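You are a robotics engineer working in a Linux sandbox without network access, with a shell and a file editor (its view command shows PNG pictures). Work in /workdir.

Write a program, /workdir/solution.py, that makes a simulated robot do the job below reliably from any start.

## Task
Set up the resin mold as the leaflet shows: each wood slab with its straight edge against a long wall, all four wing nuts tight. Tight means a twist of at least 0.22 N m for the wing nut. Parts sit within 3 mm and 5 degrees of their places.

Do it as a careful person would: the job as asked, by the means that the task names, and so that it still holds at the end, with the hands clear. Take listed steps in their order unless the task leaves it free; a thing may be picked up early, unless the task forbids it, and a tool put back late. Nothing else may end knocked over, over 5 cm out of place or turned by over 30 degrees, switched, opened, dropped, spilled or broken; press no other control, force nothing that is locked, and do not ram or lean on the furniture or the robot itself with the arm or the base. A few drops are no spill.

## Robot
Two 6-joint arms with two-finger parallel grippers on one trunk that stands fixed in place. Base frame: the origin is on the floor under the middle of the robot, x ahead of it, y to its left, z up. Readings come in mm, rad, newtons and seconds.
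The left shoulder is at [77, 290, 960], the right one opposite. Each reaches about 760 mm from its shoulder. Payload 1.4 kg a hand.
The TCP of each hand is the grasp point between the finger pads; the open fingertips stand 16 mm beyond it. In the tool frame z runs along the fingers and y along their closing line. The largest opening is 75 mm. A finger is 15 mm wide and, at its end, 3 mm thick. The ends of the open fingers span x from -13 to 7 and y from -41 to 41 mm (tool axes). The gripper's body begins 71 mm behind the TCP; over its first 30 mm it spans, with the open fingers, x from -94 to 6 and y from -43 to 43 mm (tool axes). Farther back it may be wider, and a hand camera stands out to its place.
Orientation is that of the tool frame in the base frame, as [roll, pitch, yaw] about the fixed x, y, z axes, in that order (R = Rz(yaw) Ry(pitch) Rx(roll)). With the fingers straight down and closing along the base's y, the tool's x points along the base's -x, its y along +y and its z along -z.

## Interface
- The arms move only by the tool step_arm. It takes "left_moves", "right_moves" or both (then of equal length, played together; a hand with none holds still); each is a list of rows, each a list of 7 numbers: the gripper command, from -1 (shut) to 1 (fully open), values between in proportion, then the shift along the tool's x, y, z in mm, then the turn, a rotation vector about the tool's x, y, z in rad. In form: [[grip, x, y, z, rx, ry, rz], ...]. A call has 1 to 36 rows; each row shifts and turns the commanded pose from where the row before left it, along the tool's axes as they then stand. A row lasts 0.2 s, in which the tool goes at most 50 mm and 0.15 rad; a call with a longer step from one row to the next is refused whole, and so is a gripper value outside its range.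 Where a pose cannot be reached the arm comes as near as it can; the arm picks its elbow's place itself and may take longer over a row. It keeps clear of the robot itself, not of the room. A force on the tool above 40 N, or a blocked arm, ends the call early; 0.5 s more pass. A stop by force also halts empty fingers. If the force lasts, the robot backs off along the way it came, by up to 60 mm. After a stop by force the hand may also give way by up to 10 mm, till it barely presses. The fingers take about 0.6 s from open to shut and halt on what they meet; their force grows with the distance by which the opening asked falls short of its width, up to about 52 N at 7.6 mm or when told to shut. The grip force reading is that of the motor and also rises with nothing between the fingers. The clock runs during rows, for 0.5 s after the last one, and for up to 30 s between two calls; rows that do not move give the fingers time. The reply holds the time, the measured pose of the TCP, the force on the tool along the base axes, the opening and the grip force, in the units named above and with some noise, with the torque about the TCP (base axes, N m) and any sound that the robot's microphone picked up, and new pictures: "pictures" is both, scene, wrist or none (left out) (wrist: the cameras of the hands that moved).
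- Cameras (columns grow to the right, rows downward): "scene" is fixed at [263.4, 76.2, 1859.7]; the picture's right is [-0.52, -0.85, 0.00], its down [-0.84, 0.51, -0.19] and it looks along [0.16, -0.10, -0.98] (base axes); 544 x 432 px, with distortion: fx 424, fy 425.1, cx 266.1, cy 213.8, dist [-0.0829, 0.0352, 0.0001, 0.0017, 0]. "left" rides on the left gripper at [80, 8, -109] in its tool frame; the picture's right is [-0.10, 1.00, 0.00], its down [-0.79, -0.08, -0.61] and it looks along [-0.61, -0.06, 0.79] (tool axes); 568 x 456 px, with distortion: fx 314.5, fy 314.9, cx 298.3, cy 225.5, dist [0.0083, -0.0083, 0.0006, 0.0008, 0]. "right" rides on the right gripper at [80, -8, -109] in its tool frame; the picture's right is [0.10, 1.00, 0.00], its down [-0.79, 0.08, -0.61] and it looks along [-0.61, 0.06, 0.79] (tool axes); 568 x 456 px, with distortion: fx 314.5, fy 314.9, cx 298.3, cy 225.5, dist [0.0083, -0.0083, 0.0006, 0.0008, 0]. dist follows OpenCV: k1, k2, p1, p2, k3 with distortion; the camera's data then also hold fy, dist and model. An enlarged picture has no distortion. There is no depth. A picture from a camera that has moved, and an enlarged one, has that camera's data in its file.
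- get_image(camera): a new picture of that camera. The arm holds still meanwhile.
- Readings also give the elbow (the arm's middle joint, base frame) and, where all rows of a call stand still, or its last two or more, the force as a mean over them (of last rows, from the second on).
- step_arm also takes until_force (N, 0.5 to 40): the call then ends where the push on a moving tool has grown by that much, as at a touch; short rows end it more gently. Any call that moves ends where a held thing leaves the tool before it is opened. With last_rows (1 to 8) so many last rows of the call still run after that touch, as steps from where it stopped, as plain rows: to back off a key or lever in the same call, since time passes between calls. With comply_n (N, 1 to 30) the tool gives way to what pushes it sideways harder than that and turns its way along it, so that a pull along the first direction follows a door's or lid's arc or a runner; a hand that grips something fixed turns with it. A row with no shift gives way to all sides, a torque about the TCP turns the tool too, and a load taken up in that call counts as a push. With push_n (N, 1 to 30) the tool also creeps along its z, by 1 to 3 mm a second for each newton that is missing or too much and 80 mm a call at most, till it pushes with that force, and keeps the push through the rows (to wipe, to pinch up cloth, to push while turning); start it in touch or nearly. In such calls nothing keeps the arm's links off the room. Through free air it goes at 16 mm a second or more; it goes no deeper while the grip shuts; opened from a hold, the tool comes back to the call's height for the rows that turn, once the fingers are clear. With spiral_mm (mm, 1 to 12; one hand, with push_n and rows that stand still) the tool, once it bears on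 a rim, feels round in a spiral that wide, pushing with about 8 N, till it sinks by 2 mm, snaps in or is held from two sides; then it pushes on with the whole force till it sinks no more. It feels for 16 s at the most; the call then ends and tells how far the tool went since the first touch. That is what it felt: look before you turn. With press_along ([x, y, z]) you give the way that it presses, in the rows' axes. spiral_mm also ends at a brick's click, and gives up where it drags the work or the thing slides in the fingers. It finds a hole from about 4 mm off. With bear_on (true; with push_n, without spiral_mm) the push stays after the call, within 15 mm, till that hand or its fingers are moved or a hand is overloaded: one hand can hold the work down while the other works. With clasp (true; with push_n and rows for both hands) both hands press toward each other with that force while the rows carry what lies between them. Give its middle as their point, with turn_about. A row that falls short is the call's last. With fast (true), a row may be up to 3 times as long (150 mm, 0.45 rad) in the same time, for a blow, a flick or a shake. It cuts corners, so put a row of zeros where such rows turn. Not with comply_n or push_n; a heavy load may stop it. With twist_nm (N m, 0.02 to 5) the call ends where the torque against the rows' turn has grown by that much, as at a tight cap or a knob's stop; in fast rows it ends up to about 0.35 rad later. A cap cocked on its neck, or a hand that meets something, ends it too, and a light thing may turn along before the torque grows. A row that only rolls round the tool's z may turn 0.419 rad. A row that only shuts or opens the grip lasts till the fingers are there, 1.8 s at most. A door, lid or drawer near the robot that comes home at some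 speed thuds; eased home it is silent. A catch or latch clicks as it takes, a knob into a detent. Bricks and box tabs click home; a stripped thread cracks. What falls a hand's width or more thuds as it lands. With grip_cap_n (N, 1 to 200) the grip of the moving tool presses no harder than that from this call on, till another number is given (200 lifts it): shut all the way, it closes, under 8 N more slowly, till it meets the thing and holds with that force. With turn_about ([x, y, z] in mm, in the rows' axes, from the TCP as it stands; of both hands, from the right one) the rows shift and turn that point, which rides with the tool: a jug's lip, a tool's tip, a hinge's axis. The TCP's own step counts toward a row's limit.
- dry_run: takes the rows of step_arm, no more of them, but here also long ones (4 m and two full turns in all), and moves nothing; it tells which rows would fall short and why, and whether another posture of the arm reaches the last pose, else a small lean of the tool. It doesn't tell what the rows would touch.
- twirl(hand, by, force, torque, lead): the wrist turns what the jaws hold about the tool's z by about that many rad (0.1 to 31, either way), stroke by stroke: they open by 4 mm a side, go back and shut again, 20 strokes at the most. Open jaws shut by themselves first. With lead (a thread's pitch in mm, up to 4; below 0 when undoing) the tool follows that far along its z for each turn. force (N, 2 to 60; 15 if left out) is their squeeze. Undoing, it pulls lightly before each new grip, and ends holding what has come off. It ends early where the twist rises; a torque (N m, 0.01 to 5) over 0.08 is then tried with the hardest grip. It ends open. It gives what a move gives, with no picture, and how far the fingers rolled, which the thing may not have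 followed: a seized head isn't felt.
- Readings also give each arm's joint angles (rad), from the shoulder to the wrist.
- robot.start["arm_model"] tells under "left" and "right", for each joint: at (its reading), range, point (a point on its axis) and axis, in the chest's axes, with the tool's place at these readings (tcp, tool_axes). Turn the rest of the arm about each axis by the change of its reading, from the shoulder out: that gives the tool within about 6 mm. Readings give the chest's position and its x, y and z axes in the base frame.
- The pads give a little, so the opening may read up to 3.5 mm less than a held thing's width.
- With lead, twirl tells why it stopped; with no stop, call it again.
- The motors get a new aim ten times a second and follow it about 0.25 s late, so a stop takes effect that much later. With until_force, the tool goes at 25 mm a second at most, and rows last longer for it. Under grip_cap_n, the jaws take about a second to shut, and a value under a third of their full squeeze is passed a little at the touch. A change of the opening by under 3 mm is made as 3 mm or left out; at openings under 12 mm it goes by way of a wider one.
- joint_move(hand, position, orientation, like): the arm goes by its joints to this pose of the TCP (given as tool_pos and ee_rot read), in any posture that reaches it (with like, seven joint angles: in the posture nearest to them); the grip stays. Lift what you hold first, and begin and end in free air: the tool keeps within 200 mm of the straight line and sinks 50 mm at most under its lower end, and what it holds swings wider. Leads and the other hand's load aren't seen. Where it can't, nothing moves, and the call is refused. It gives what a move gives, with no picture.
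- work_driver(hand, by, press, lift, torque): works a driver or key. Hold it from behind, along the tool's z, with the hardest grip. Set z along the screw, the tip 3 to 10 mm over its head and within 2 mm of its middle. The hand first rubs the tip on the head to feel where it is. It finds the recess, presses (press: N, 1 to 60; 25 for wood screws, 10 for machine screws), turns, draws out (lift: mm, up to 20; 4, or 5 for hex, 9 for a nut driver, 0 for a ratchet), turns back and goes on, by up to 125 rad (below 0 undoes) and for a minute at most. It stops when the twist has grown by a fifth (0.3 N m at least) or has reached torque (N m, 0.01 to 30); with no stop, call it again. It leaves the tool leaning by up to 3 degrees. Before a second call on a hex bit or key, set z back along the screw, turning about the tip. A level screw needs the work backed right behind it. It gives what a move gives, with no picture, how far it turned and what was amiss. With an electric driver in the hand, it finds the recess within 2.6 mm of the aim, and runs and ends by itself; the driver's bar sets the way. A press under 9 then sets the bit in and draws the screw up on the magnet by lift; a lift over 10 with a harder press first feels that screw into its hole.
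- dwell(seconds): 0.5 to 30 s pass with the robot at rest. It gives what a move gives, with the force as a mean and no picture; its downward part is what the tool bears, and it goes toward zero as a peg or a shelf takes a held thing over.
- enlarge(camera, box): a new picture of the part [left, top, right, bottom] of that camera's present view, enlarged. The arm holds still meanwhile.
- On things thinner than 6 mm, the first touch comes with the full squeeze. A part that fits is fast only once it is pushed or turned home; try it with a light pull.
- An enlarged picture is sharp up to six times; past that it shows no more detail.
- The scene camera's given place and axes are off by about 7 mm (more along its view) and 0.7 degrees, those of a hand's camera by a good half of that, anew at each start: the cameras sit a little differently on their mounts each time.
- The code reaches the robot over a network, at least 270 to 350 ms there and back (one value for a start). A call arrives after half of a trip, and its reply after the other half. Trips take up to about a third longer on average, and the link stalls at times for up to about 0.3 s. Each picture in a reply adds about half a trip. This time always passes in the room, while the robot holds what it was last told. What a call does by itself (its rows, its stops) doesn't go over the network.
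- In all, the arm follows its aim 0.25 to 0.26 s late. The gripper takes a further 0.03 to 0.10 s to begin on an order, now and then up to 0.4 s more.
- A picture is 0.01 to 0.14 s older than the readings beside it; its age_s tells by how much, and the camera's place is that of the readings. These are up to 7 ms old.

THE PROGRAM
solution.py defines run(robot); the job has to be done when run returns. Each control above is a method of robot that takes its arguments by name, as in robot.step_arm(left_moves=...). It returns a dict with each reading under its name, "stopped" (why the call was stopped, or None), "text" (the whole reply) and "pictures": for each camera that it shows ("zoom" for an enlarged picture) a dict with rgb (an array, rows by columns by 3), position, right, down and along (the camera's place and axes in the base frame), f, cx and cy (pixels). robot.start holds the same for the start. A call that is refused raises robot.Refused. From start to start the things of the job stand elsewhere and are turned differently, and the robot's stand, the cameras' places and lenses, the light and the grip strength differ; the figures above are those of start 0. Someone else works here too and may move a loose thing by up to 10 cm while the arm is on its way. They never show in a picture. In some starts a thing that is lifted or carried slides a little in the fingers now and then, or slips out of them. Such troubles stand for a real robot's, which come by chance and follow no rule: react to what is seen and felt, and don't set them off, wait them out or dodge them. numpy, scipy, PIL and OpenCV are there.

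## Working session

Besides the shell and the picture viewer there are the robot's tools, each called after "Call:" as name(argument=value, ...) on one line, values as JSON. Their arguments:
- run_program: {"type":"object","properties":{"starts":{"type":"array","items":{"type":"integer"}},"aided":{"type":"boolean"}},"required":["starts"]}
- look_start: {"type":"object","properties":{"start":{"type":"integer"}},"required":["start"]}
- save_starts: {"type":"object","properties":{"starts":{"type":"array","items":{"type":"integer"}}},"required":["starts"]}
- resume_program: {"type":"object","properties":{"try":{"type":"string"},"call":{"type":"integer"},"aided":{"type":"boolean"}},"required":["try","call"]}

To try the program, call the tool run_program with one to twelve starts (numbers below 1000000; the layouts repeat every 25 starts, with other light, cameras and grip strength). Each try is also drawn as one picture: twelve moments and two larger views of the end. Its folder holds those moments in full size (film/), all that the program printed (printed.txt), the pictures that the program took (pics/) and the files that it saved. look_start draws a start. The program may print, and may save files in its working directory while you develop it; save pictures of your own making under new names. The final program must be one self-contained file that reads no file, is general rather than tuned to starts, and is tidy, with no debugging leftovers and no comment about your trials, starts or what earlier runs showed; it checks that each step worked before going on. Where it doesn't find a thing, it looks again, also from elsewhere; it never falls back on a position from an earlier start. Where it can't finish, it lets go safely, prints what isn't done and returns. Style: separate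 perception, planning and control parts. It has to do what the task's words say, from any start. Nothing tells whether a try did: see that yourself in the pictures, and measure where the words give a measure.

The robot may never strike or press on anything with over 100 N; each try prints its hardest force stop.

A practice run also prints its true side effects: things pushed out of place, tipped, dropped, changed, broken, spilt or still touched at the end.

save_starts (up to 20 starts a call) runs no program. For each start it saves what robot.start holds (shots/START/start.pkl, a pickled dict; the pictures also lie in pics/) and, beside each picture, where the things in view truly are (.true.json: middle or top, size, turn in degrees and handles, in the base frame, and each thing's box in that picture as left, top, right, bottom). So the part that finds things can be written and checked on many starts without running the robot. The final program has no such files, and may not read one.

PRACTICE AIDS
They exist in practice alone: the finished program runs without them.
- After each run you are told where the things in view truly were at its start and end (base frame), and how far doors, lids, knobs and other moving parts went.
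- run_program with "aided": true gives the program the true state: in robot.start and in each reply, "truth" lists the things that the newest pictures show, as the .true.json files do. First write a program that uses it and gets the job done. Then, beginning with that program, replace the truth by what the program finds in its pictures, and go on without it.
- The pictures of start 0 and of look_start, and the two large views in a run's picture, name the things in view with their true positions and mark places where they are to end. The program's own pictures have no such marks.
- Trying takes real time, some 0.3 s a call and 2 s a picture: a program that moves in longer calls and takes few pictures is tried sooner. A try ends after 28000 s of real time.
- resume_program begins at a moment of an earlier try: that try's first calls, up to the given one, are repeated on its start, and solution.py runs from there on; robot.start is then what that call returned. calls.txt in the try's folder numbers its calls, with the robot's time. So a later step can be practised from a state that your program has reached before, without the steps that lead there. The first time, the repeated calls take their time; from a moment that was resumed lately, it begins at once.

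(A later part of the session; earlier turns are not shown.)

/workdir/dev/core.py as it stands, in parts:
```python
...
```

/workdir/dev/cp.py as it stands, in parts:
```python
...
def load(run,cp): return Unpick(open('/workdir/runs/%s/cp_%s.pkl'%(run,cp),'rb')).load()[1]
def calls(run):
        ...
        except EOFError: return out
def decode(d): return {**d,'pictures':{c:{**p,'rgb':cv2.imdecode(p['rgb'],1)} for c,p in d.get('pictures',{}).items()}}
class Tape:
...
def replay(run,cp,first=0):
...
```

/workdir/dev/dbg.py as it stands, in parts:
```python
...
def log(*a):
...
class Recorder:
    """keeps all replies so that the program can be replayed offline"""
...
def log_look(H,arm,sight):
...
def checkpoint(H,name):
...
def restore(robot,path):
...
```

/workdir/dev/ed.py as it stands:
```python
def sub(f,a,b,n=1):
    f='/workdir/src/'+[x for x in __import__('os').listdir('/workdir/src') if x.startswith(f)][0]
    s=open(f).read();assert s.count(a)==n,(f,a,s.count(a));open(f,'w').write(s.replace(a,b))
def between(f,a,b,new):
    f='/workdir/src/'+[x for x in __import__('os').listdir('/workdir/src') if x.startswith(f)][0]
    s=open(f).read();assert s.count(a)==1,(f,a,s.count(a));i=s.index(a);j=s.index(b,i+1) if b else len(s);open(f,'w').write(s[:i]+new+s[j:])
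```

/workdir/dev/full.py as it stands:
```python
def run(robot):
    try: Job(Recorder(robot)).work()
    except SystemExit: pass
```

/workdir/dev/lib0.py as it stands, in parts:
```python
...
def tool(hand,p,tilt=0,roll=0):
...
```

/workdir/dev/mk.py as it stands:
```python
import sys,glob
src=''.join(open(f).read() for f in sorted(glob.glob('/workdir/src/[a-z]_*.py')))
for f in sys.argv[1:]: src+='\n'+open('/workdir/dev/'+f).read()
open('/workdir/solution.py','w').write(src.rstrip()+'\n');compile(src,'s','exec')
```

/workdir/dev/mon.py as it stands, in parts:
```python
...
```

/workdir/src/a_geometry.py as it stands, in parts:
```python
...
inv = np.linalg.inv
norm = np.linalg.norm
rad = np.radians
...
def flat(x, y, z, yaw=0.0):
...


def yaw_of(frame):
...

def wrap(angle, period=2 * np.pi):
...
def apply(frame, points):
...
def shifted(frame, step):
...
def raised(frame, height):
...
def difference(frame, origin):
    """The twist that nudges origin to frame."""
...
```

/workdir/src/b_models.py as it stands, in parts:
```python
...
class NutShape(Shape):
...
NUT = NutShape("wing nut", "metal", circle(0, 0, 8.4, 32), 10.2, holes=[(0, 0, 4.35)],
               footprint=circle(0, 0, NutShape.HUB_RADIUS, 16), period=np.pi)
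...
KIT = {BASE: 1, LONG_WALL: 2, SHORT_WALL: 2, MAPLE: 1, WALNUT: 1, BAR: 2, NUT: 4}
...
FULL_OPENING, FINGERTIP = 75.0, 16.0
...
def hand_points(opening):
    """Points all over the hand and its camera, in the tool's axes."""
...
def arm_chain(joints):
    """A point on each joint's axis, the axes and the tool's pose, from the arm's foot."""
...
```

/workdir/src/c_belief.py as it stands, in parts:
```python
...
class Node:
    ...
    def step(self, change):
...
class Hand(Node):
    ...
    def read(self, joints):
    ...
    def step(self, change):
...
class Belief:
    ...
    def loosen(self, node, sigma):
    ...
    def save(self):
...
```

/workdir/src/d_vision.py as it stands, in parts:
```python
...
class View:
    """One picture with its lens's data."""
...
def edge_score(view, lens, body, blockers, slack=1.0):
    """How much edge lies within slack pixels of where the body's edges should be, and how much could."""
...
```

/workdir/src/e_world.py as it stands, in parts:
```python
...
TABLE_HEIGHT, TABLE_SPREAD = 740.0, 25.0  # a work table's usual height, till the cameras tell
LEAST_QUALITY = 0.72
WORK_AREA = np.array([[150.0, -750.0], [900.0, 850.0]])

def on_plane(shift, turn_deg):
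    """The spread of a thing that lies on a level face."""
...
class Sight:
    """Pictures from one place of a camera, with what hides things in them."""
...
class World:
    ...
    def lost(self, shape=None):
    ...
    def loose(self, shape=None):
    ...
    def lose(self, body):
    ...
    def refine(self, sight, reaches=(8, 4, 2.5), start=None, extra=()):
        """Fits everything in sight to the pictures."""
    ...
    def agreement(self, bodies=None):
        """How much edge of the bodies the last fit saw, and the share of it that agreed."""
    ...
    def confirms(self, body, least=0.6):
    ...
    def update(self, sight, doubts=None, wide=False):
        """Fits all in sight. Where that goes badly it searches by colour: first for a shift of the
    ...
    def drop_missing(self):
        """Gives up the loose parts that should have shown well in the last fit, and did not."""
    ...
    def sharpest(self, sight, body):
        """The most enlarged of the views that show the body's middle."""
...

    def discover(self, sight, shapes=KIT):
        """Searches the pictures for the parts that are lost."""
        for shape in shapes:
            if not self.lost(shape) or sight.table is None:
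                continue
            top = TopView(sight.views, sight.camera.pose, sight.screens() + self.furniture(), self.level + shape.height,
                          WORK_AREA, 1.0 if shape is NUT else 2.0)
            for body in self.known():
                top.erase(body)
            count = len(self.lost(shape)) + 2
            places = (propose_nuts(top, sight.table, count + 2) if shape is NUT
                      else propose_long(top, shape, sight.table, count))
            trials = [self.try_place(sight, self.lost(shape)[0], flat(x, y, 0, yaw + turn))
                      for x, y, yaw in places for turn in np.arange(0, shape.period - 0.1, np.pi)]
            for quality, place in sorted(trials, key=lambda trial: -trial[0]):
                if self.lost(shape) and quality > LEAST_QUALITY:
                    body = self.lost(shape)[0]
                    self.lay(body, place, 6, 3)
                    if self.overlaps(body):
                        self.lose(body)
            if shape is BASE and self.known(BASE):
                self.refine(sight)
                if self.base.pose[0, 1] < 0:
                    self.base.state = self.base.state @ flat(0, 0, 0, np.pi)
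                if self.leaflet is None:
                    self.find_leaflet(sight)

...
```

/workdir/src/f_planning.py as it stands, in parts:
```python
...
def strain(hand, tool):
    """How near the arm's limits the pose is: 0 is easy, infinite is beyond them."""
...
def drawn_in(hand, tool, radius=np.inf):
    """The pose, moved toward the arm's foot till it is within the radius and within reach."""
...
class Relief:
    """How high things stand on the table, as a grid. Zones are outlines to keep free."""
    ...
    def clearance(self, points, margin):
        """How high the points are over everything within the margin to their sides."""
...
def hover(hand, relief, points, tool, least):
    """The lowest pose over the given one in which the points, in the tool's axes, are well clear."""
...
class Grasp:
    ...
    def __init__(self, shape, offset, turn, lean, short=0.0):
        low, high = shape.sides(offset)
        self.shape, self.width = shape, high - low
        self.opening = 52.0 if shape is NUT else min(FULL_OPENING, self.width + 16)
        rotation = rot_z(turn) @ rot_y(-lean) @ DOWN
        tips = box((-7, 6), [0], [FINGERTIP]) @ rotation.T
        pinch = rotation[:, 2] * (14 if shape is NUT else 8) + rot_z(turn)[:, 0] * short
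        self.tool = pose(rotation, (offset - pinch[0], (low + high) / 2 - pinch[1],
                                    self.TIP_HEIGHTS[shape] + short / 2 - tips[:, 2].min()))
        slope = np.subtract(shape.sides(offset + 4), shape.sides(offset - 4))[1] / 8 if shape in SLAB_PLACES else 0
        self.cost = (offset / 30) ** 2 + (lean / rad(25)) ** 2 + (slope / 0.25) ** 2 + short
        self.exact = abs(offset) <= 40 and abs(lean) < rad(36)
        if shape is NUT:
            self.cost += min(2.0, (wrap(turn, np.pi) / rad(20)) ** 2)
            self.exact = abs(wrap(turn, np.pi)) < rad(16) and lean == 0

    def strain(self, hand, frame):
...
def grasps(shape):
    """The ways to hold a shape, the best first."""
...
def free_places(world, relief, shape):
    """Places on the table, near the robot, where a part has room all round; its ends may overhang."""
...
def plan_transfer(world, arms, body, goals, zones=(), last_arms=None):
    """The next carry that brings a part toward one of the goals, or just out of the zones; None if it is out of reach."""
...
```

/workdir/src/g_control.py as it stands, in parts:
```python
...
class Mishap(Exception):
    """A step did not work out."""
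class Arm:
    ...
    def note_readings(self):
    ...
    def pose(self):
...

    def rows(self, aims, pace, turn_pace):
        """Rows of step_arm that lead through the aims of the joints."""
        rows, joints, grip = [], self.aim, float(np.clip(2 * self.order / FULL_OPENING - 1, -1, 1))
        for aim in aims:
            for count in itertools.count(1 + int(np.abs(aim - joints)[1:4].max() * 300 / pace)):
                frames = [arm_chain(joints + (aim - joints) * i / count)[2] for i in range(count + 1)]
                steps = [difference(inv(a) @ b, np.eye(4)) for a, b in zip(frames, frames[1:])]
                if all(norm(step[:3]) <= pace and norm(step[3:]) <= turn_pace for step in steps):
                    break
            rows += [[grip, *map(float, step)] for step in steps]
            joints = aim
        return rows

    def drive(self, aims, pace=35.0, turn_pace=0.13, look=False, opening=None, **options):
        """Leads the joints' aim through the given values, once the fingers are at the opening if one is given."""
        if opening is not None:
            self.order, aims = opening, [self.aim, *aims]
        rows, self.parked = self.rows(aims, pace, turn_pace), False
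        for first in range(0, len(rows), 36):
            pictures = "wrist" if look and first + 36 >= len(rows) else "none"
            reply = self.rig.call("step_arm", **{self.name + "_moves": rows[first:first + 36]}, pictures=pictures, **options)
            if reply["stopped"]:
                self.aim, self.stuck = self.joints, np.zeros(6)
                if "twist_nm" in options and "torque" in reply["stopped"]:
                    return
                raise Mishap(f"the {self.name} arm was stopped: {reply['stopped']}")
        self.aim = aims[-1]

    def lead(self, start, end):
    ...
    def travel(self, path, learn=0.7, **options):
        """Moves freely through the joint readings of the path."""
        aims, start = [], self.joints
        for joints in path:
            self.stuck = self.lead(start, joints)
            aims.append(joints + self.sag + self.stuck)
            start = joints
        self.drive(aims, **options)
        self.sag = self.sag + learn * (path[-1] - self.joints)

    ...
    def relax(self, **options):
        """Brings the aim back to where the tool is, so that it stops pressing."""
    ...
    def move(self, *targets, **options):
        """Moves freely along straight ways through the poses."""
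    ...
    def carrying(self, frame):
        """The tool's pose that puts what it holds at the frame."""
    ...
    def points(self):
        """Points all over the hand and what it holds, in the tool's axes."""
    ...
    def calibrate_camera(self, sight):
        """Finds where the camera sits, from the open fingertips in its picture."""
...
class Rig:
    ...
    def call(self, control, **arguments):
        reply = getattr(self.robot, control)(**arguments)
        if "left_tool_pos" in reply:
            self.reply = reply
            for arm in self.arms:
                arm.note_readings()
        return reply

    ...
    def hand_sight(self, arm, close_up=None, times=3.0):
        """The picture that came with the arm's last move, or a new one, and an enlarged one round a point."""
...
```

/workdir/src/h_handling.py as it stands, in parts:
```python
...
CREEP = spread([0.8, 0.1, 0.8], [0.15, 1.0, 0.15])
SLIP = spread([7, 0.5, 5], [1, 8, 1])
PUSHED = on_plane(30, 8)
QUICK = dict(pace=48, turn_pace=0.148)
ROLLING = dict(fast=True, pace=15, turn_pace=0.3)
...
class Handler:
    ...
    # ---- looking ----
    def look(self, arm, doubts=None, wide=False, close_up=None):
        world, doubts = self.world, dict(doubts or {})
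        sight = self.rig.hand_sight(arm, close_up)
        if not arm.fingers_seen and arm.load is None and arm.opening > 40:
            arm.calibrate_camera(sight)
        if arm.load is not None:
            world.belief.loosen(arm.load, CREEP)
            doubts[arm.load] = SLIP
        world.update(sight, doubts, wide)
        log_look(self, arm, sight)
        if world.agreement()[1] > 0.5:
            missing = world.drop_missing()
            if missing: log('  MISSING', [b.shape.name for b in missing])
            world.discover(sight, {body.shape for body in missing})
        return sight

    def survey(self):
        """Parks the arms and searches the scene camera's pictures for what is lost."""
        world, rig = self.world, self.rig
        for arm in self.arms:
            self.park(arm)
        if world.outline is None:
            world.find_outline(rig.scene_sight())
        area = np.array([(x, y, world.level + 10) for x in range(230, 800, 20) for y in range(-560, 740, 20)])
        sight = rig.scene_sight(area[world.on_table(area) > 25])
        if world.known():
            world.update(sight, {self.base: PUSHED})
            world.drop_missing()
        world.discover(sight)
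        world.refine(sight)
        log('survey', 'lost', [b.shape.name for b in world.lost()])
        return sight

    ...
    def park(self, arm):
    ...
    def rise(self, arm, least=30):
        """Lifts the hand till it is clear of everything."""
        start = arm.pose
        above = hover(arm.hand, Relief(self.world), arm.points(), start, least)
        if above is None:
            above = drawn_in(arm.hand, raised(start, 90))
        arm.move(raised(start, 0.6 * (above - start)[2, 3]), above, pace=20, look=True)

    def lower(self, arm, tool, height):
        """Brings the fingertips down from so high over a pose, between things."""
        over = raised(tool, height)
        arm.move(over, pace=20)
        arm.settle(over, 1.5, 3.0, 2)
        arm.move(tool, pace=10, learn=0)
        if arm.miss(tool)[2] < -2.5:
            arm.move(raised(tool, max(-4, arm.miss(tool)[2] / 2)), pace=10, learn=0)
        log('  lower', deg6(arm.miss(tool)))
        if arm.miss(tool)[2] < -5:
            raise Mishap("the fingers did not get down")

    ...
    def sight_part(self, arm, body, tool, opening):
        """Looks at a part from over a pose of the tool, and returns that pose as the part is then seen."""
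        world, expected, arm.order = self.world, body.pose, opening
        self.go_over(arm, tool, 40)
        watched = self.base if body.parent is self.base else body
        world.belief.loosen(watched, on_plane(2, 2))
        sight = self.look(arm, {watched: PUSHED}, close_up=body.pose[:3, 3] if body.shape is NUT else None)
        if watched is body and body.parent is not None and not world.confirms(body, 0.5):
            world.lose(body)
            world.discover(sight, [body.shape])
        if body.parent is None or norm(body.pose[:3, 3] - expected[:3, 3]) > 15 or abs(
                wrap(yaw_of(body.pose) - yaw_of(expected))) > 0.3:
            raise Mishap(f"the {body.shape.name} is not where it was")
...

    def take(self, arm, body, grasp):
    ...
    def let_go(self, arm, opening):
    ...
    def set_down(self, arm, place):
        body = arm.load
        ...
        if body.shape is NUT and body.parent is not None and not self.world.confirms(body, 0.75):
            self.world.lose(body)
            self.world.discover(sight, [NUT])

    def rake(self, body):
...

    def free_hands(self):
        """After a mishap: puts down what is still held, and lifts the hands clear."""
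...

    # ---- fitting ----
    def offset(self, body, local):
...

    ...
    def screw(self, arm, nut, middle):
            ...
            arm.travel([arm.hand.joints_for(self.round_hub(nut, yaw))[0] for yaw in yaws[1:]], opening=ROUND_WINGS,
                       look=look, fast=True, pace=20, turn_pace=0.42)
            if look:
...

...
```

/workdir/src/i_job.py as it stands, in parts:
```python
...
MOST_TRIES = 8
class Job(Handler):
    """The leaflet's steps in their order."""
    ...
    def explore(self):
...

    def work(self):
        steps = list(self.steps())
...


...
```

View /workdir/view/a.png

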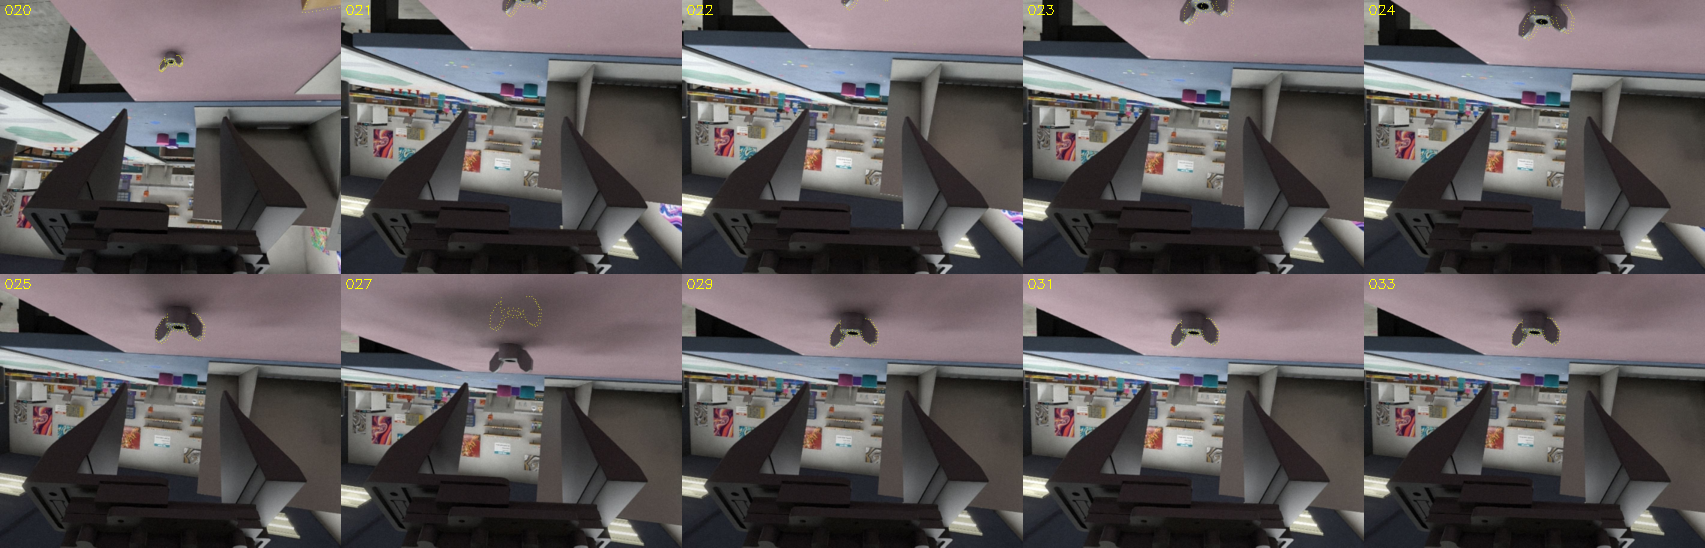

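```bash
cd /workdir && python - <<'E'
exec(open('dev/ed.py').read())
between('g_','    def rows(self','    def drive(','''    def rows(self, aims, pace, turn_pace, ease):
        """Rows of step_arm that lead through the aims of the joints; eased ones keep the soft arm from swinging."""
        def steps(path):
            frames = [arm_chain(joints)[2] for joints in path]
            return [difference(inv(a) @ b, np.eye(4)) for a, b in zip(frames, frames[1:])]

        path = [self.aim]
        for aim in aims:
            for count in itertools.count(1 + int(np.abs(aim - path[-1])[1:4].max() * 300 / pace)):
                stage = np.linspace(path[-1], aim, count + 1)
                if all(norm(step[:3]) <= pace and norm(step[3:]) <= turn_pace for step in steps(stage)):
                    break
            path.extend(stage[1:])
        if ease:
            marks = np.arange(len(path))
            progress = np.convolve(np.pad(marks, 2, "edge"), np.ones(3) / 3, "valid")
            path = np.array([np.interp(progress, marks, column) for column in np.transpose(path)]).T
        grip = float(np.clip(2 * self.order / FULL_OPENING - 1, -1, 1))
        return [[grip, *map(float, step)] for step in steps(path)]

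''')
sub('g_','look=False, opening=None, **options):','look=False, opening=None, ease=False, **options):')
sub('g_','''        if opening is not None:
            self.order, aims = opening, [self.aim, *aims]
        rows, self.parked = self.rows(aims, pace, turn_pace), False
''','''        rows, self.parked = [], False
        if opening is not None:
            self.order = opening
            rows = self.rows([self.aim], pace, turn_pace, False)
        if aims:
            rows += self.rows(aims, pace, turn_pace, ease)
''')
sub('g_','''        self.aim = aims[-1]
''','''        self.aim = aims[-1] if aims else self.aim
''')
sub('g_','''        self.drive(aims, **options)
        self.sag =''','''        self.drive(aims, ease=True, **options)
        self.sag =''')
sub('h_','QUICK = dict(pace=48, turn_pace=0.148)','QUICK = dict(pace=46, turn_pace=0.143)')
sub('h_','pace=20, turn_pace=0.42)','pace=20, turn_pace=0.41)')
between('h_','    def look(self','    def survey(','''    def look(self, arm, doubts=None, wide=False, close_up=None):
        """Updates the map from the hand's camera; looks once more if little agrees, as the arm may have swung."""
        world, doubts = self.world, dict(doubts or {})
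        if arm.load is not None:
            world.belief.loosen(arm.load, CREEP)
            doubts[arm.load] = SLIP
        before = world.belief.save()
        for again in (False, True):
            if again:
                world.belief.restore(before)
                self.rig.call("dwell", seconds=0.5)
            sight = self.rig.hand_sight(arm, close_up)
            if not arm.fingers_seen and arm.load is None and arm.opening > 40:
                arm.calibrate_camera(sight)
                before = world.belief.save()
            world.update(sight, doubts, wide)
            log_look(self, arm, sight)
            if world.agreement()[1] > 0.6:
                break
        if world.agreement()[1] > 0.5:
            missing = world.drop_missing()
            if missing: log('  MISSING', [b.shape.name for b in missing])
            world.discover(sight, {body.shape for body in missing})
        return sight

''')
E
cat > dev/x10.py <<'E'
def run(robot):
    J=Job(Recorder(robot));J.explore();W=J.world
    checkpoint(J,'x')
    for k in range(3):
        nut=max(W.loose(NUT),key=lambda n:norm(n.pose[:2,3]-(60,-300)))
        log('nut',nut.pose[:3,3],np.degrees(yaw_of(nut.pose)))
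        if norm(nut.pose[:2,3]-(60,-300))<660: break
        try:
            plan=plan_transfer(W,J.arms,nut,[W.base.pose@flat(0,-160,40,a) for a in np.arange(0,6,.5)],[])
            if plan is None: log('no plan');break
            log('plan',plan.arm.name,plan.cost,plan.place[:2,3],plan.grasp.tool[:3,2:].T)
            J.take(plan.arm,nut,plan.grasp);J.set_down(plan.arm,plan.place)
        except Mishap as m:
            log('MISHAP',m);J.free_hands()
            if W.lost(): J.survey()
E
python dev/mk.py dbg.py x10.py
```

```text
(no output)
```

Call:
run_program(starts=[8,12,14,1])

```text
start 8: the program ran to its end; ended at 123 s after 36 calls; force stops 0; side effects: none; picture: runs/022_start8/film.png
truly, at the start (base frame, mm): long mold wall middle [492.0, 198.0, 753.0], turned -1.0 degrees; short mold wall middle [434.0, -3.0, 753.0], turned 179.0 degrees; walnut slab middle [542.0, -198.0, 749.0], turned 1.0 degrees; clamp bar middle [549.0, 318.0, 749.0], turned -91.0 degrees; long mold wall middle [564.0, 262.0, 753.0], turned -5.0 degrees; short mold wall middle [394.0, -123.0, 753.0], turned -2.0 degrees; maple slab middle [575.0, -292.0, 749.0], turned 8.0 degrees; clamp bar middle [544.0, 446.0, 749.0], turned 18.0 degrees; wing nut middle [530.0, -460.0, 750.0], turned 112.0 degrees; wing nut middle [633.0, -379.0, 750.0], turned 16.0 degrees; wing nut middle [600.0, -444.0, 750.0], turned 93.0 degrees; wing nut middle [766.0, -436.0, 750.0], turned -67.0 degrees
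truly, at the end (base frame, mm): long mold wall middle [492.0, 198.0, 753.0], turned -1.0 degrees; short mold wall middle [434.0, -3.0, 753.0], turned 179.0 degrees; walnut slab middle [542.0, -198.0, 749.0], turned 1.0 degrees; clamp bar middle [549.0, 318.0, 749.0], turned -91.0 degrees; long mold wall middle [564.0, 262.0, 753.0], turned -5.0 degrees; short mold wall middle [394.0, -123.0, 753.0], turned -2.0 degrees; maple slab middle [575.0, -292.0, 749.0], turned 8.0 degrees; clamp bar middle [544.0, 446.0, 749.0], turned 18.0 degrees; wing nut middle [530.0, -460.0, 750.0], turned 112.0 degrees; wing nut middle [635.0, -379.0, 750.0], turned 18.0 degrees; wing nut middle [600.0, -444.0, 750.0], turned 93.0 degrees; wing nut middle [558.0, -414.0, 750.0], turned -67.0 degrees; mold base middle [570.0, 0.0, 772.0], turned -90.0 degrees

start 12: the program ran to its end; ended at 179 s after 66 calls; force stops 0; side effects: none; picture: runs/022_start12/film.png
truly, at the start (base frame, mm): long mold wall middle [560.0, 338.0, 753.0], turned -2.0 degrees; short mold wall middle [378.0, 234.0, 753.0], turned -154.0 degrees; walnut slab middle [554.0, -55.0, 749.0], turned -5.0 degrees; clamp bar middle [574.0, 505.0, 749.0], turned 87.0 degrees; long mold wall middle [531.0, 404.0, 753.0], turned -172.0 degrees; short mold wall middle [385.0, 47.0, 753.0], turned 6.0 degrees; maple slab middle [500.0, -156.0, 749.0], turned 3.0 degrees; clamp bar middle [554.0, 592.0, 749.0], turned 108.0 degrees; wing nut middle [412.0, -330.0, 750.0], turned -178.0 degrees; wing nut middle [473.0, -235.0, 750.0], turned -64.0 degrees; wing nut middle [672.0, -317.0, 750.0], turned 65.0 degrees; wing nut middle [776.0, -189.0, 750.0], turned -18.0 degrees; mold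 base middle [570.0, 150.0, 772.0], turned -90.0 degrees
truly, at the end (base frame, mm): long mold wall middle [560.0, 338.0, 753.0], turned -2.0 degrees; short mold wall middle [378.0, 234.0, 753.0], turned -154.0 degrees; walnut slab middle [554.0, -55.0, 749.0], turned -5.0 degrees; clamp bar middle [574.0, 505.0, 749.0], turned 87.0 degrees; long mold wall middle [531.0, 404.0, 753.0], turned -172.0 degrees; short mold wall middle [385.0, 47.0, 753.0], turned 6.0 degrees; maple slab middle [500.0, -156.0, 749.0], turned 3.0 degrees; clamp bar middle [554.0, 592.0, 749.0], turned 108.0 degrees; wing nut middle [412.0, -330.0, 750.0], turned -178.0 degrees; wing nut middle [473.0, -235.0, 750.0], turned -64.0 degrees; wing nut middle [672.0, -317.0, 750.0], turned 65.0 degrees; wing nut middle [776.0, -189.0, 750.0], turned -18.0 degrees

start 14: the program ran to its end; ended at 92 s after 19 calls; force stops 0; side effects: none; picture: runs/022_start14/film.png
truly, at the start (base frame, mm): long mold wall middle [550.0, 189.0, 753.0], turned -4.0 degrees; short mold wall middle [358.0, 82.0, 753.0], turned -175.0 degrees; walnut slab middle [537.0, -209.0, 749.0], turned -4.0 degrees; clamp bar middle [596.0, 336.0, 749.0], turned -89.0 degrees; long mold wall middle [562.0, 255.0, 753.0], turned -172.0 degrees; short mold wall middle [402.0, -79.0, 753.0], turned 153.0 degrees; maple slab middle [524.0, -295.0, 749.0], turned 3.0 degrees; clamp bar middle [556.0, 407.0, 749.0], turned 98.0 degrees; wing nut middle [451.0, -400.0, 750.0], turned 132.0 degrees; wing nut middle [524.0, -378.0, 750.0], turned -15.0 degrees; wing nut middle [616.0, -407.0, 750.0], turned -79.0 degrees; wing nut middle [767.0, -304.0, 750.0], turned 125.0 degrees; mold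 base middle [570.0, 0.0, 772.0], turned -90.0 degrees
truly, at the end (base frame, mm): long mold wall middle [550.0, 189.0, 753.0], turned -4.0 degrees; short mold wall middle [358.0, 82.0, 753.0], turned -175.0 degrees; walnut slab middle [537.0, -209.0, 749.0], turned -4.0 degrees; clamp bar middle [596.0, 336.0, 749.0], turned -89.0 degrees; long mold wall middle [562.0, 255.0, 753.0], turned -172.0 degrees; short mold wall middle [402.0, -79.0, 753.0], turned 153.0 degrees; maple slab middle [524.0, -295.0, 749.0], turned 3.0 degrees; clamp bar middle [556.0, 407.0, 749.0], turned 98.0 degrees; wing nut middle [451.0, -400.0, 750.0], turned 132.0 degrees; wing nut middle [524.0, -378.0, 750.0], turned -15.0 degrees; wing nut middle [616.0, -407.0, 750.0], turned -79.0 degrees; wing nut middle [767.0, -304.0, 750.0], turned 125.0 degrees

start 1: the program ran to its end; ended at 128 s after 37 calls; force stops 0; side effects: none; picture: runs/022_start1/film.png
truly, at the start (base frame, mm): long mold wall middle [526.0, 352.0, 753.0], turned 3.0 degrees; short mold wall middle [378.0, 231.0, 753.0], turned 177.0 degrees; walnut slab middle [473.0, -51.0, 749.0], turned 5.0 degrees; clamp bar middle [483.0, 580.0, 749.0], turned -95.0 degrees; long mold wall middle [622.0, 438.0, 753.0], turned -1.0 degrees; short mold wall middle [428.0, 98.0, 753.0], turned 0.0 degrees; maple slab middle [528.0, -130.0, 749.0], turned -3.0 degrees; clamp bar middle [546.0, 494.0, 749.0], turned -91.0 degrees; wing nut middle [568.0, -280.0, 750.0], turned -45.0 degrees; wing nut middle [431.0, -244.0, 750.0], turned -151.0 degrees; wing nut middle [517.0, -204.0, 750.0], turned 81.0 degrees; wing nut middle [759.0, -195.0, 750.0], turned 46.0 degrees; mold base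 middle [570.0, 150.0, 772.0], turned -90.0 degrees
truly, at the end (base frame, mm): long mold wall middle [526.0, 352.0, 753.0], turned 3.0 degrees; short mold wall middle [378.0, 231.0, 753.0], turned 177.0 degrees; walnut slab middle [473.0, -51.0, 749.0], turned 5.0 degrees; clamp bar middle [483.0, 580.0, 749.0], turned -95.0 degrees; long mold wall middle [622.0, 438.0, 753.0], turned -1.0 degrees; short mold wall middle [428.0, 98.0, 753.0], turned 0.0 degrees; maple slab middle [528.0, -130.0, 749.0], turned -3.0 degrees; clamp bar middle [546.0, 494.0, 749.0], turned -91.0 degrees; wing nut middle [568.0, -280.0, 750.0], turned -45.0 degrees; wing nut middle [431.0, -244.0, 750.0], turned -151.0 degrees; wing nut middle [517.0, -204.0, 750.0], turned 81.0 degrees; wing nut middle [385.0, 2.0, 750.0], turned -30.0 degrees; mold base middle [570.0, 150.0, 772.0], turned -90.0 degrees; mold leaflet middle [807.0, 92.0, 873.0], turned -93.0 degrees
```

```bash
cd /workdir && for s in 8 12 14 1; do echo == $s; sed -n '/checkpoint x/,$p' runs/022_start$s/log.txt | sed 's/  */ /g'; done
```

```text
== 8
 19 checkpoint x
 19 nut [ 760.5 -441.9 738.8] 112.1
 19 plan right 26.5 [ 552. -415.] [[-0.6 -0.6 -0.5]
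 [19.7 19.7 24.1]]
 21 look r 376 0.89 
 26 lower [-0.7 -0.9 0.1 -0.1 0.2 -0.2]
 27 shut 2.7 17.8
 28 look r 0 0.00 
 30 look r 0 0.00 
 30 held [0. 0. 0. 0. 0. 0.]
 31 look r 458 0.84 win 147 0.67
 33 down [-1.7 0.5 -1.1 -0.1 0.7 0.1]
 36 look r 588 0.74 win 139 0.44
 36 nut [ 628.4 -383.8 739.3] 14.9
== 12
 21 checkpoint x
 21 nut [ 774.4 -180.6 739. ] -16.9
 21 plan right 24.3 [376. -65.] [[ 0.7 0.4 -0.5]
 [-20.6 -11.9 22.2]]
 23 look r 345 0.44 win 345 0.44
 26 look r 345 0.39 win 345 0.39
 26 MISHAP the wing nut is not where it was
 36 survey lost []
 36 nut [ 774.6 -180.5 739. ] 163.2
 36 plan right 24.8 [354. -65.] [[-0.7 -0.4 -0.5]
 [20.6 11.9 22.2]]
 38 look r 336 0.36 win 336 0.36
 41 look r 349 0.41 win 349 0.41
 41 MISHAP the wing nut is not where it was
 51 survey lost []
 51 nut [ 774.7 -180.5 739. ] 163.2
 51 plan right 24.8 [354. -65.] [[-0.7 -0.4 -0.5]
 [20.6 11.9 22.2]]
 53 look r 349 0.42 win 349 0.42
 56 look r 352 0.41 win 352 0.41
 56 MISHAP the wing nut is not where it was
 66 survey lost []
== 14
 19 checkpoint x
 19 nut [ 760.5 -296.6 740.1] 125.4
 19 no plan
== 1
 20 checkpoint x
 20 nut [ 767.2 -191.4 738.9] 46.1
 20 plan right 20.2 [388. 10.] [[ 0.7 -0.4 -0.6]
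 [-17. 9.8 20.4]]
 22 look r 340 0.72 
 27 lower [-0.3 0.5 0.3 -0.2 0.2 0.2]
 28 shut 2.9 17.8
 29 look r 0 0.00 
 31 look r 0 0.00 
 31 held [0. 0. 0. 0. 0. 0.]
 32 look r 611 0.85 win 10 0.61
 34 down [-1.2 -0.9 0. -0.6 0.3 -0.2]
 37 look r 779 0.81 win 130 0.47
 37 nut [ 578. -276.6 738.3] 135.0
```

```bash
cd /workdir && python dev/mon.py a 2 0.38 runs/022_start12/ov/023.jpg runs/022_start12/ov/038.jpg runs/022_start1/ov/022.jpg runs/022_start1/ov/029.jpg runs/022_start1/ov/032.jpg runs/022_start1/ov/037.jpg; cat > dev/t16.py <<'E'
exec(open('/workdir/dev/cp.py').read())
class R: pass
REC=R()
J=load('022_start14','x');W=J.world
nut=max(W.loose(NUT),key=lambda n:n.pose[0,3]);rel=Relief(W);arm=J.arms[1]
print(W.leaflet[:3,3],np.degrees(yaw_of(W.leaflet)))
for g in grasps(NUT):
    s=g.strain(arm.hand,nut.pose)
    if s<np.inf: print(round(g.cost,1),round(s,1),(nut.pose@g.tool)[:3,2],rel.clearance(apply(nut.pose@g.tool,hand_points(52)),2))
E
python dev/t16.py
```

```text
[719.7 -20.5 740.1] 0.0
6.5 1.5 [ 0.8 -0.1 -0.6] -21.516155556953436
6.5 1.3 [ 0.8  0.1 -0.6] -9.5967562247763
10.8 1.8 [ 0.7 -0.3 -0.6] -53.05295051584085
10.8 0.8 [ 0.8 -0.1 -0.6] -13.400902370483436
10.8 0.6 [ 0.8  0.1 -0.6] -13.400903289866505
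10.8 1.3 [ 0.8  0.3 -0.6] -15.087345303204188
15.0 1.3 [ 0.8 -0.3 -0.6] -45.57047244959665
15.0 0.4 [ 0.8 -0.1 -0.6] -14.303470768265356
15.0 0.3 [ 0.8  0.1 -0.6] -14.30347162382634
15.0 0.9 [ 0.8  0.3 -0.6] -15.989913439865177
19.2 0.9 [ 0.8 -0.3 -0.5] -38.03897810561841
19.2 0.2 [ 0.8 -0.1 -0.5] -15.20518949518862
19.2 0.1 [ 0.8  0.1 -0.5] -15.205190287771188
19.2 0.5 [ 0.8  0.3 -0.5] -16.36038450923354
23.4 0.5 [ 0.8 -0.4 -0.5] -31.164765270347175
23.4 0.0 [ 0.8 -0.1 -0.5] -16.10517466025601
23.4 0.0 [ 0.8  0.1 -0.5] -16.105175390703153
23.4 0.2 [ 0.8  0.3 -0.5] -17.133733630139886
23.4 1.8 [ 0.7  0.5 -0.5] -8.291612219478338
```

View /workdir/view/a.png

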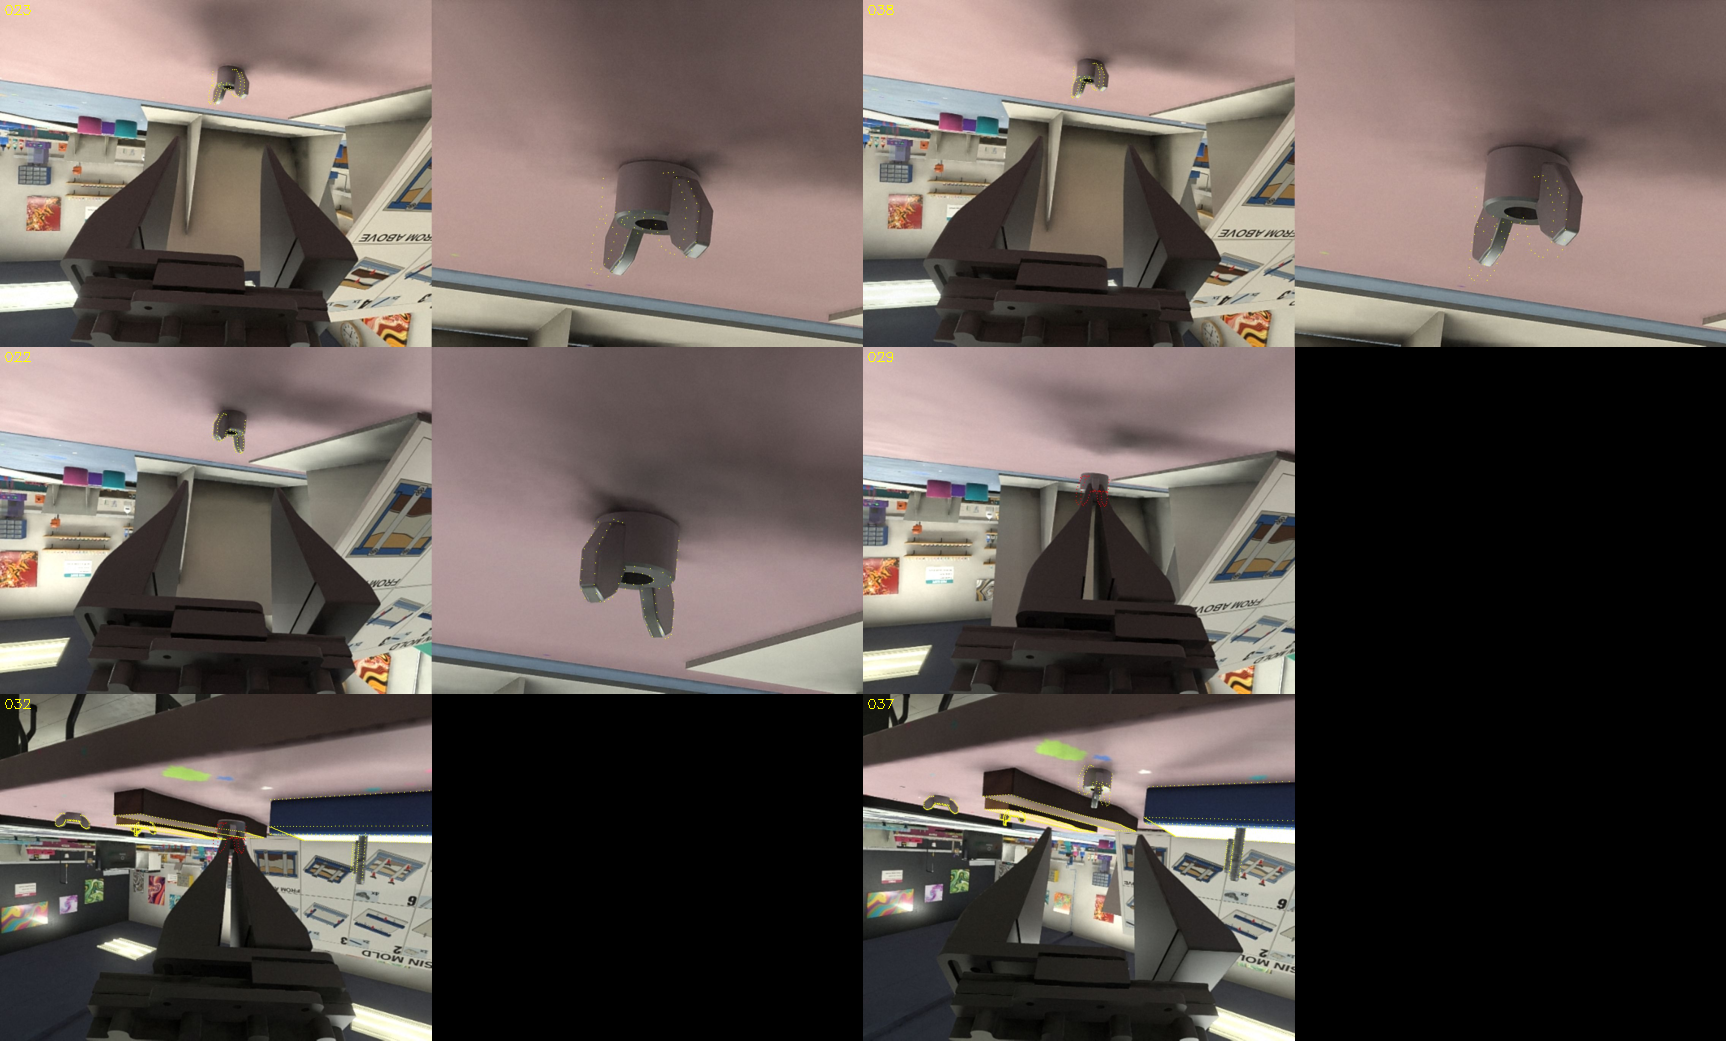

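```bash
cd /workdir && python - <<'E'
exec(open('dev/ed.py').read())
sub('e_','''    def discover(self, sight, shapes=KIT):
        """Searches the pictures for the parts that are lost."""
''','''    def find_again(self, sight, body):
        """Searches the pictures for a loose part that does not show where it was believed to be."""
        last, hints = body.state, []
        if body.shape is NUT:
            lens, blockers, view = sight.camera.pose, self.blockers(sight, body), self.sharpest(sight, body)
            for dx, dy in itertools.product(range(-12, 13, 3), repeat=2):
                body.state = shifted(last, (dx, dy, 0))
                hints.append((edge_score(view, lens, body, blockers, 4) @ [1, -0.1], *body.state[:2, 3], yaw_of(last)))
        self.lose(body)
        self.discover(sight, [body.shape], [hint[1:] for hint in sorted(hints)[-4:]])

    def discover(self, sight, shapes=KIT, hints=()):
        """Searches the pictures for the parts that are lost, also at the hinted places (x, y, yaw)."""
''')
sub('e_','for x, y, yaw in places for turn','for x, y, yaw in [*hints, *places] for turn')
sub('h_','''            world.lose(body)
            world.discover(sight, [body.shape])
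''','''            world.find_again(sight, body)
''')
sub('h_','''            self.world.lose(body)
            self.world.discover(sight, [NUT])
''','''            self.world.find_again(sight, body)
''')
sub('h_','''            if world.agreement()[1] > 0.6:
                break
        if world.agreement()[1] > 0.5:
''','''            seen, share = world.agreement()
            if share > 0.6 or seen < 30:
                break
        if share > 0.5:
''')
sub('h_','''not world.confirms(body, 0.5):
            world.find_again''','''not world.confirms(body, 0.68 if body.shape is NUT else 0.5):
            world.find_again''')
sub('f_','''            self.cost += min(2.0, (wrap(turn, np.pi) / rad(20)) ** 2)
''','''            overlap = max(NutShape.WING[:, 0].max() * abs(np.cos(turn)), 6) - short
            self.cost += min(2.0, (wrap(turn, np.pi) / rad(20)) ** 2) + 5 * max(0, 2 - overlap)
''')
E
cat > dev/t17.py <<'E'
exec(open('/workdir/dev/cp.py').read())
import time
for run,i in (('022_start12',22),('022_start1',21),('022_start8',20)):
    J=replay(run,'x');W=J.world;arm=J.arms[1];nut=max(W.loose(NUT),key=lambda n:n.pose[0,3]);C=calls(run)
    J.rig.reply=decode(C[i][2]);[a.note_readings() for a in J.arms]
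    sight=Sight(arm.camera,[View(J.rig.reply['pictures']['right']),View(decode(C[i+1][2])['pictures']['zoom'])],arm.screens)
    W.belief.loosen(nut,on_plane(2,2));W.update(sight,{nut:PUSHED});print(nut.support,nut.pose[:3,3],sight.table)
    tp=W.try_place
    def f(*a):
        q=tp(*a);print('  ',a[2][:2,3],round(q[0],2),q[1][:2,3],np.degrees(yaw_of(q[1])));return q
    W.try_place=f;t=time.time();W.find_again(sight,nut);print(time.time()-t,nut.parent is not None,nut.pose[:3,3])
E
python dev/t17.py
```

```text
0.8618190193650163 [ 776.7 -179.   738.9] [ 0.2 -0.   5.2]
   [ 779.7 -179. ] 0.73 [ 778.2 -179. ] -17.67438038022747
   [ 776.7 -176. ] 0.32 [ 776.2 -176.2] -16.59835747532916
   [ 773.7 -179. ] 0.73 [ 777. -179.] -18.16982720572448
   [ 776.7 -179. ] 0.73 [ 777.9 -178.9] -17.762174030113048
   [ 777. -180.] 0.43 [ 776.9 -179.7] 150.02332687839532
   [ 822. -179.] 0.18 [ 822.3 -178.8] 11.661218706165666
   [ 783. -166.] 0.2 [ 783.5 -166. ] 17.29402381123251
   [ 803. -178.] 0.24 [ 802.6 -178.3] 18.67875971907028
   [ 763. -182.] 0.39 [ 764.3 -181.8] 167.5943479100634
4.4821107387542725 True [ 778.2 -179.   738.9]
0.4668616579204568 [ 767.2 -192.8  739. ] [ 0.1 -0.   5.2]
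   [ 776.2 -192.8] 0.43 [ 773.9 -193. ] 41.833568847043125
   [ 776.2 -189.8] 0.75 [ 774.5 -190.9] 46.855834372140265
   [ 773.2 -192.8] 0.65 [ 773. -192.] 46.318716197909474
   [ 770.2 -192.8] 0.51 [ 770.7 -192.1] 45.23528641084436
   [ 774. -191.] 0.76 [ 774.4 -191.1] 46.823152986660396
   [ 804. -173.] 0.19 [ 804.2 -172.9] 15.860272138737919
   [ 788. -193.] 0.15 [ 789.4 -192.9] 18.006943809696676
   [ 790. -178.] 0.15 [ 790.1 -178. ] 27.06200809122497
   [ 760. -191.] 0.24 [ 761.4 -190.4] 16.361419722306827
4.271518707275391 True [ 774.4 -191.1  739. ]
0.4145713527129932 [ 759.9 -442.9  738.9] [0.1 0.  5.1]
   [ 753.9 -442.9] 0.48 [ 754.9 -442.9] 116.69461737995714
   [ 759.9 -442.9] 0.37 [ 759.4 -443.3] 116.71752450826556
   [ 759.9 -445.9] 0.46 [ 759.8 -445.6] 116.04030461282372
   [ 756.9 -442.9] 0.71 [ 760.  -444.6] 111.62081232424364
   [ 759. -445.] 0.74 [ 759.9 -444.8] 111.43747767203753
   [ 793. -474.] 0.19 [ 793.5 -474.6] 132.52365230655957
   [ 730. -526.] 0.42 [ 729.3 -525.9] 27.12487546608659
   [ 779. -466.] 0.23 [ 778.5 -466.2] 156.86271387876587
   [ 780. -441.] 0.17 [ 778.8 -440.7] 144.82905799196382
3.6422033309936523 True [ 759.9 -444.8  738.9]
```

```bash
cd /workdir && python - <<'E'
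exec(open('dev/ed.py').read())
sub('e_','''        self.discover(sight, [body.shape], [hint[1:] for hint in sorted(hints)[-4:]])

    def discover(self, sight, shapes=KIT, hints=()):''','''        self.discover(sight, [body.shape], [hint[1:] for hint in sorted(hints)[-4:]], 0.62)
        self.refine(sight, (4, 2.5))

    def discover(self, sight, shapes=KIT, hints=(), least=0.72):''')
sub('e_','quality > LEAST_QUALITY','quality > least')
sub('e_','LEAST_QUALITY = 0.72\n','')
E
python - <<'E'
exec(open('/workdir/dev/cp.py').read())
for run,i,a in (('010_start1',26,'left'),('017_start10',167,'right')):
    C=calls(run)
    for j in range(i-2,min(i+2,len(C))):
        n,k,d=C[j];print(j,n,len(k.get(a+'_moves',[])),d.get('clock'),d.get(a+'_tool_pos'),d.get(a+'_grip_width'),d.get(a+'_finger_force'))
    print(C[i][2]['text'][-420:])
im=cv2.imread('/workdir/runs/010_start1/film.png');print(im.shape);cv2.imwrite('/workdir/view/a.png',im[-int(im.shape[0]*.42):])
E
awk '$1>=160 && $1<=180' runs/017_start10/log.txt | cut -c1-130
```

```text
24 step_arm 1 83.3 [525.6, 354.4, 760.9] 21.8 51.5
25 step_arm 3 84.8 [520.3, 356.1, 792.6] 21.8 52.2
26 step_arm 16 87.3 [521.8, 325.3, 852.4] 0.0 39.5
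]
right_grip_width: 74.9
right_finger_force: 0.1
right_joint angles: [-0.838, -0.089, 0.0, 2.117, 1.157, 1.592, 0.002]
right_elbow: [58.2, -296.9, 1222.9]
left joints allow a turn about the tool's z of: [1.745, -2.269]
chest position: [0.1, -0.1, 960.2]
chest axes: [[1.0, 0.0, 0.0], [0.0, 1.0, 0.0], [0.0, 0.0, 1.0]]
stopped in row 5 (left hand): the held thing left the tool; the commanded pose is now the measured one
165 step_arm 1 388.8 [512.1, -285.9, 756.4] 43.7 57.5
166 step_arm 3 390.3 [510.7, -284.7, 780.0] 43.7 57.3
167 step_arm 17 393.9 [530.4, -282.8, 816.6] 0.0 44.4
168 step_arm 1 395.1 [530.5, -284.1, 817.3] 0.0 44.7
0]
right_grip_width: 0.0
right_finger_force: 44.4
right_joint angles: [0.068, 0.927, 0.0, 1.11, 1.148, 1.4, -1.667]
right_elbow: [291.0, -284.0, 1118.0]
right joints allow a turn about the tool's z of: [3.84, -0.349]
chest position: [-0.1, 0.2, 959.9]
chest axes: [[1.0, 0.0, 0.0], [0.0, 1.0, 0.0], [0.0, 0.0, 1.0]]
stopped in row 13 (right hand): the held thing left the tool; the commanded pose is now the measured one
(1000, 1280, 3)
160    look r 591 0.94 mol 71 0.65 sho 18 0.61
160   nudged [ 1.6 -0.1 -0.  -0.   0.   0.2] 74.5 1.0
160 checkpoint 08
160 STEP 8 the maple slab
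160 plan maple slab right False 3.5 [ 513.2 -277.8] [ 534. -265.]
161    look r 375 0.95 
164   lower [-1.  -0.8  0.7  0.1 -0.1  0.2]
165   shut 43.7 44.1
166    look r 453 0.93 
166   held [-0.  -0.2  0.1 -0.1 -0.1 -0.5]
167    text: stopped in row 13 (right hand): the held thing left the tool; the commanded pose is now the measured one
167 MISHAP the right arm was stopped: stopped in row 13 (right hand): the held thing left the tool; the commanded pose is now the 
176 survey lost []
176 plan maple slab right True 1.6 [ 524.2 -294. ] [468.5   8.9]
177    look r 283 0.68 win 37 0.63 win 35 0.39
```

View /workdir/view/a.png

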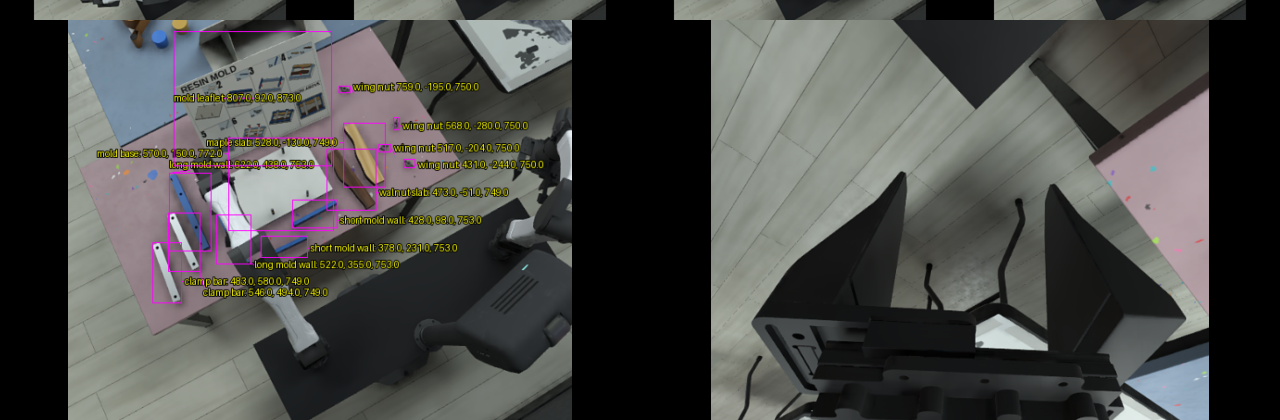

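```bash
cd /workdir && python - <<'E'
exec(open('dev/ed.py').read())
sub('g_','''        reply = getattr(self.robot, control)(**arguments)
        if "left''','''        try:
            reply = getattr(self.robot, control)(**arguments)
        except self.robot.Refused as refusal:
            raise Mishap(f"{control} was refused: {refusal}") from refusal
        if "left''')
between('h_','        above = hover(arm.hand, Relief(self.world), arm.points(), start, least)','    def lower(','''        aboves = [hover(arm.hand, Relief(self.world), arm.points(), start, least),
                  *(drawn_in(arm.hand, raised(start, height)) for height in (90, 60, 30)), raised(start, 30)]
        above = next(above for above in aboves if above is not None)
        arm.move(raised(start, 0.6 * (above - start)[2, 3]), above, pace=20, look=True)

''')
between('h_','    def free_hands(','    # ---- fitting ----','''    def put_away(self, arm):
        """Sets what the hand holds down on the nearest free piece of table."""
        relief, fingers = Relief(self.world), hand_points(round(min(FULL_OPENING, arm.opening + 16)))
        options = [(strain(arm.hand, arm.carrying(place)) + norm(difference(place, arm.load.pose) * np.repeat([0.01, 1], 3)), place)
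                   for place in free_places(self.world, relief, arm.load.shape)
                   if relief.clearance(apply(arm.carrying(place), fingers), 4) > 1]
        cost, place = min(options, key=lambda option: option[0], default=(np.inf, None))
        if cost == np.inf:
            raise Mishap(f"there is no place to put the {arm.load.shape.name} down")
        self.set_down(arm, place)

    def free_hands(self):
        """After a mishap: puts down what is still held, and lifts the hands clear."""
        for arm in self.arms:
            if arm.load is not None and arm.opening < 1.2:
                log('  ALERT dropped', arm.load.shape.name, arm.load.pose[:3, 3])
                self.world.lose(arm.load)
                arm.load = None
            if arm.load is not None:
                arm.relax()
                self.rise(arm, 15)
                self.put_away(arm)
            elif not arm.parked:
                self.let_go(arm, min(FULL_OPENING, arm.opening + 8))
                self.rise(arm)

''')
between('i_','    def work(self):',None,'''    def persist(self, step):
        """Tries a step till it works; tells whether it did."""
        for attempt in range(MOST_TRIES):
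            try:
                if attempt:
                    self.free_hands()
                step()
                return True
            except Mishap as mishap:
                log('MISHAP', mishap)
        return False

    def withdraw(self):
        self.free_hands()
        for arm in self.arms:
            self.park(arm)

    def work(self):
        steps = list(self.steps())
        while self.done < len(steps):
            checkpoint(self, '%02d' % self.done); log('STEP', self.done, steps[self.done][0])
            if not self.persist(steps[self.done][1]):
                print("Not done:", ", ".join(name for name, _ in steps[self.done:]))
                break
            self.done += 1
        self.persist(self.withdraw)


def run(robot):
    Job(robot).work()
''')
E
python dev/mk.py dbg.py full.py
```

```text
(no output)
```

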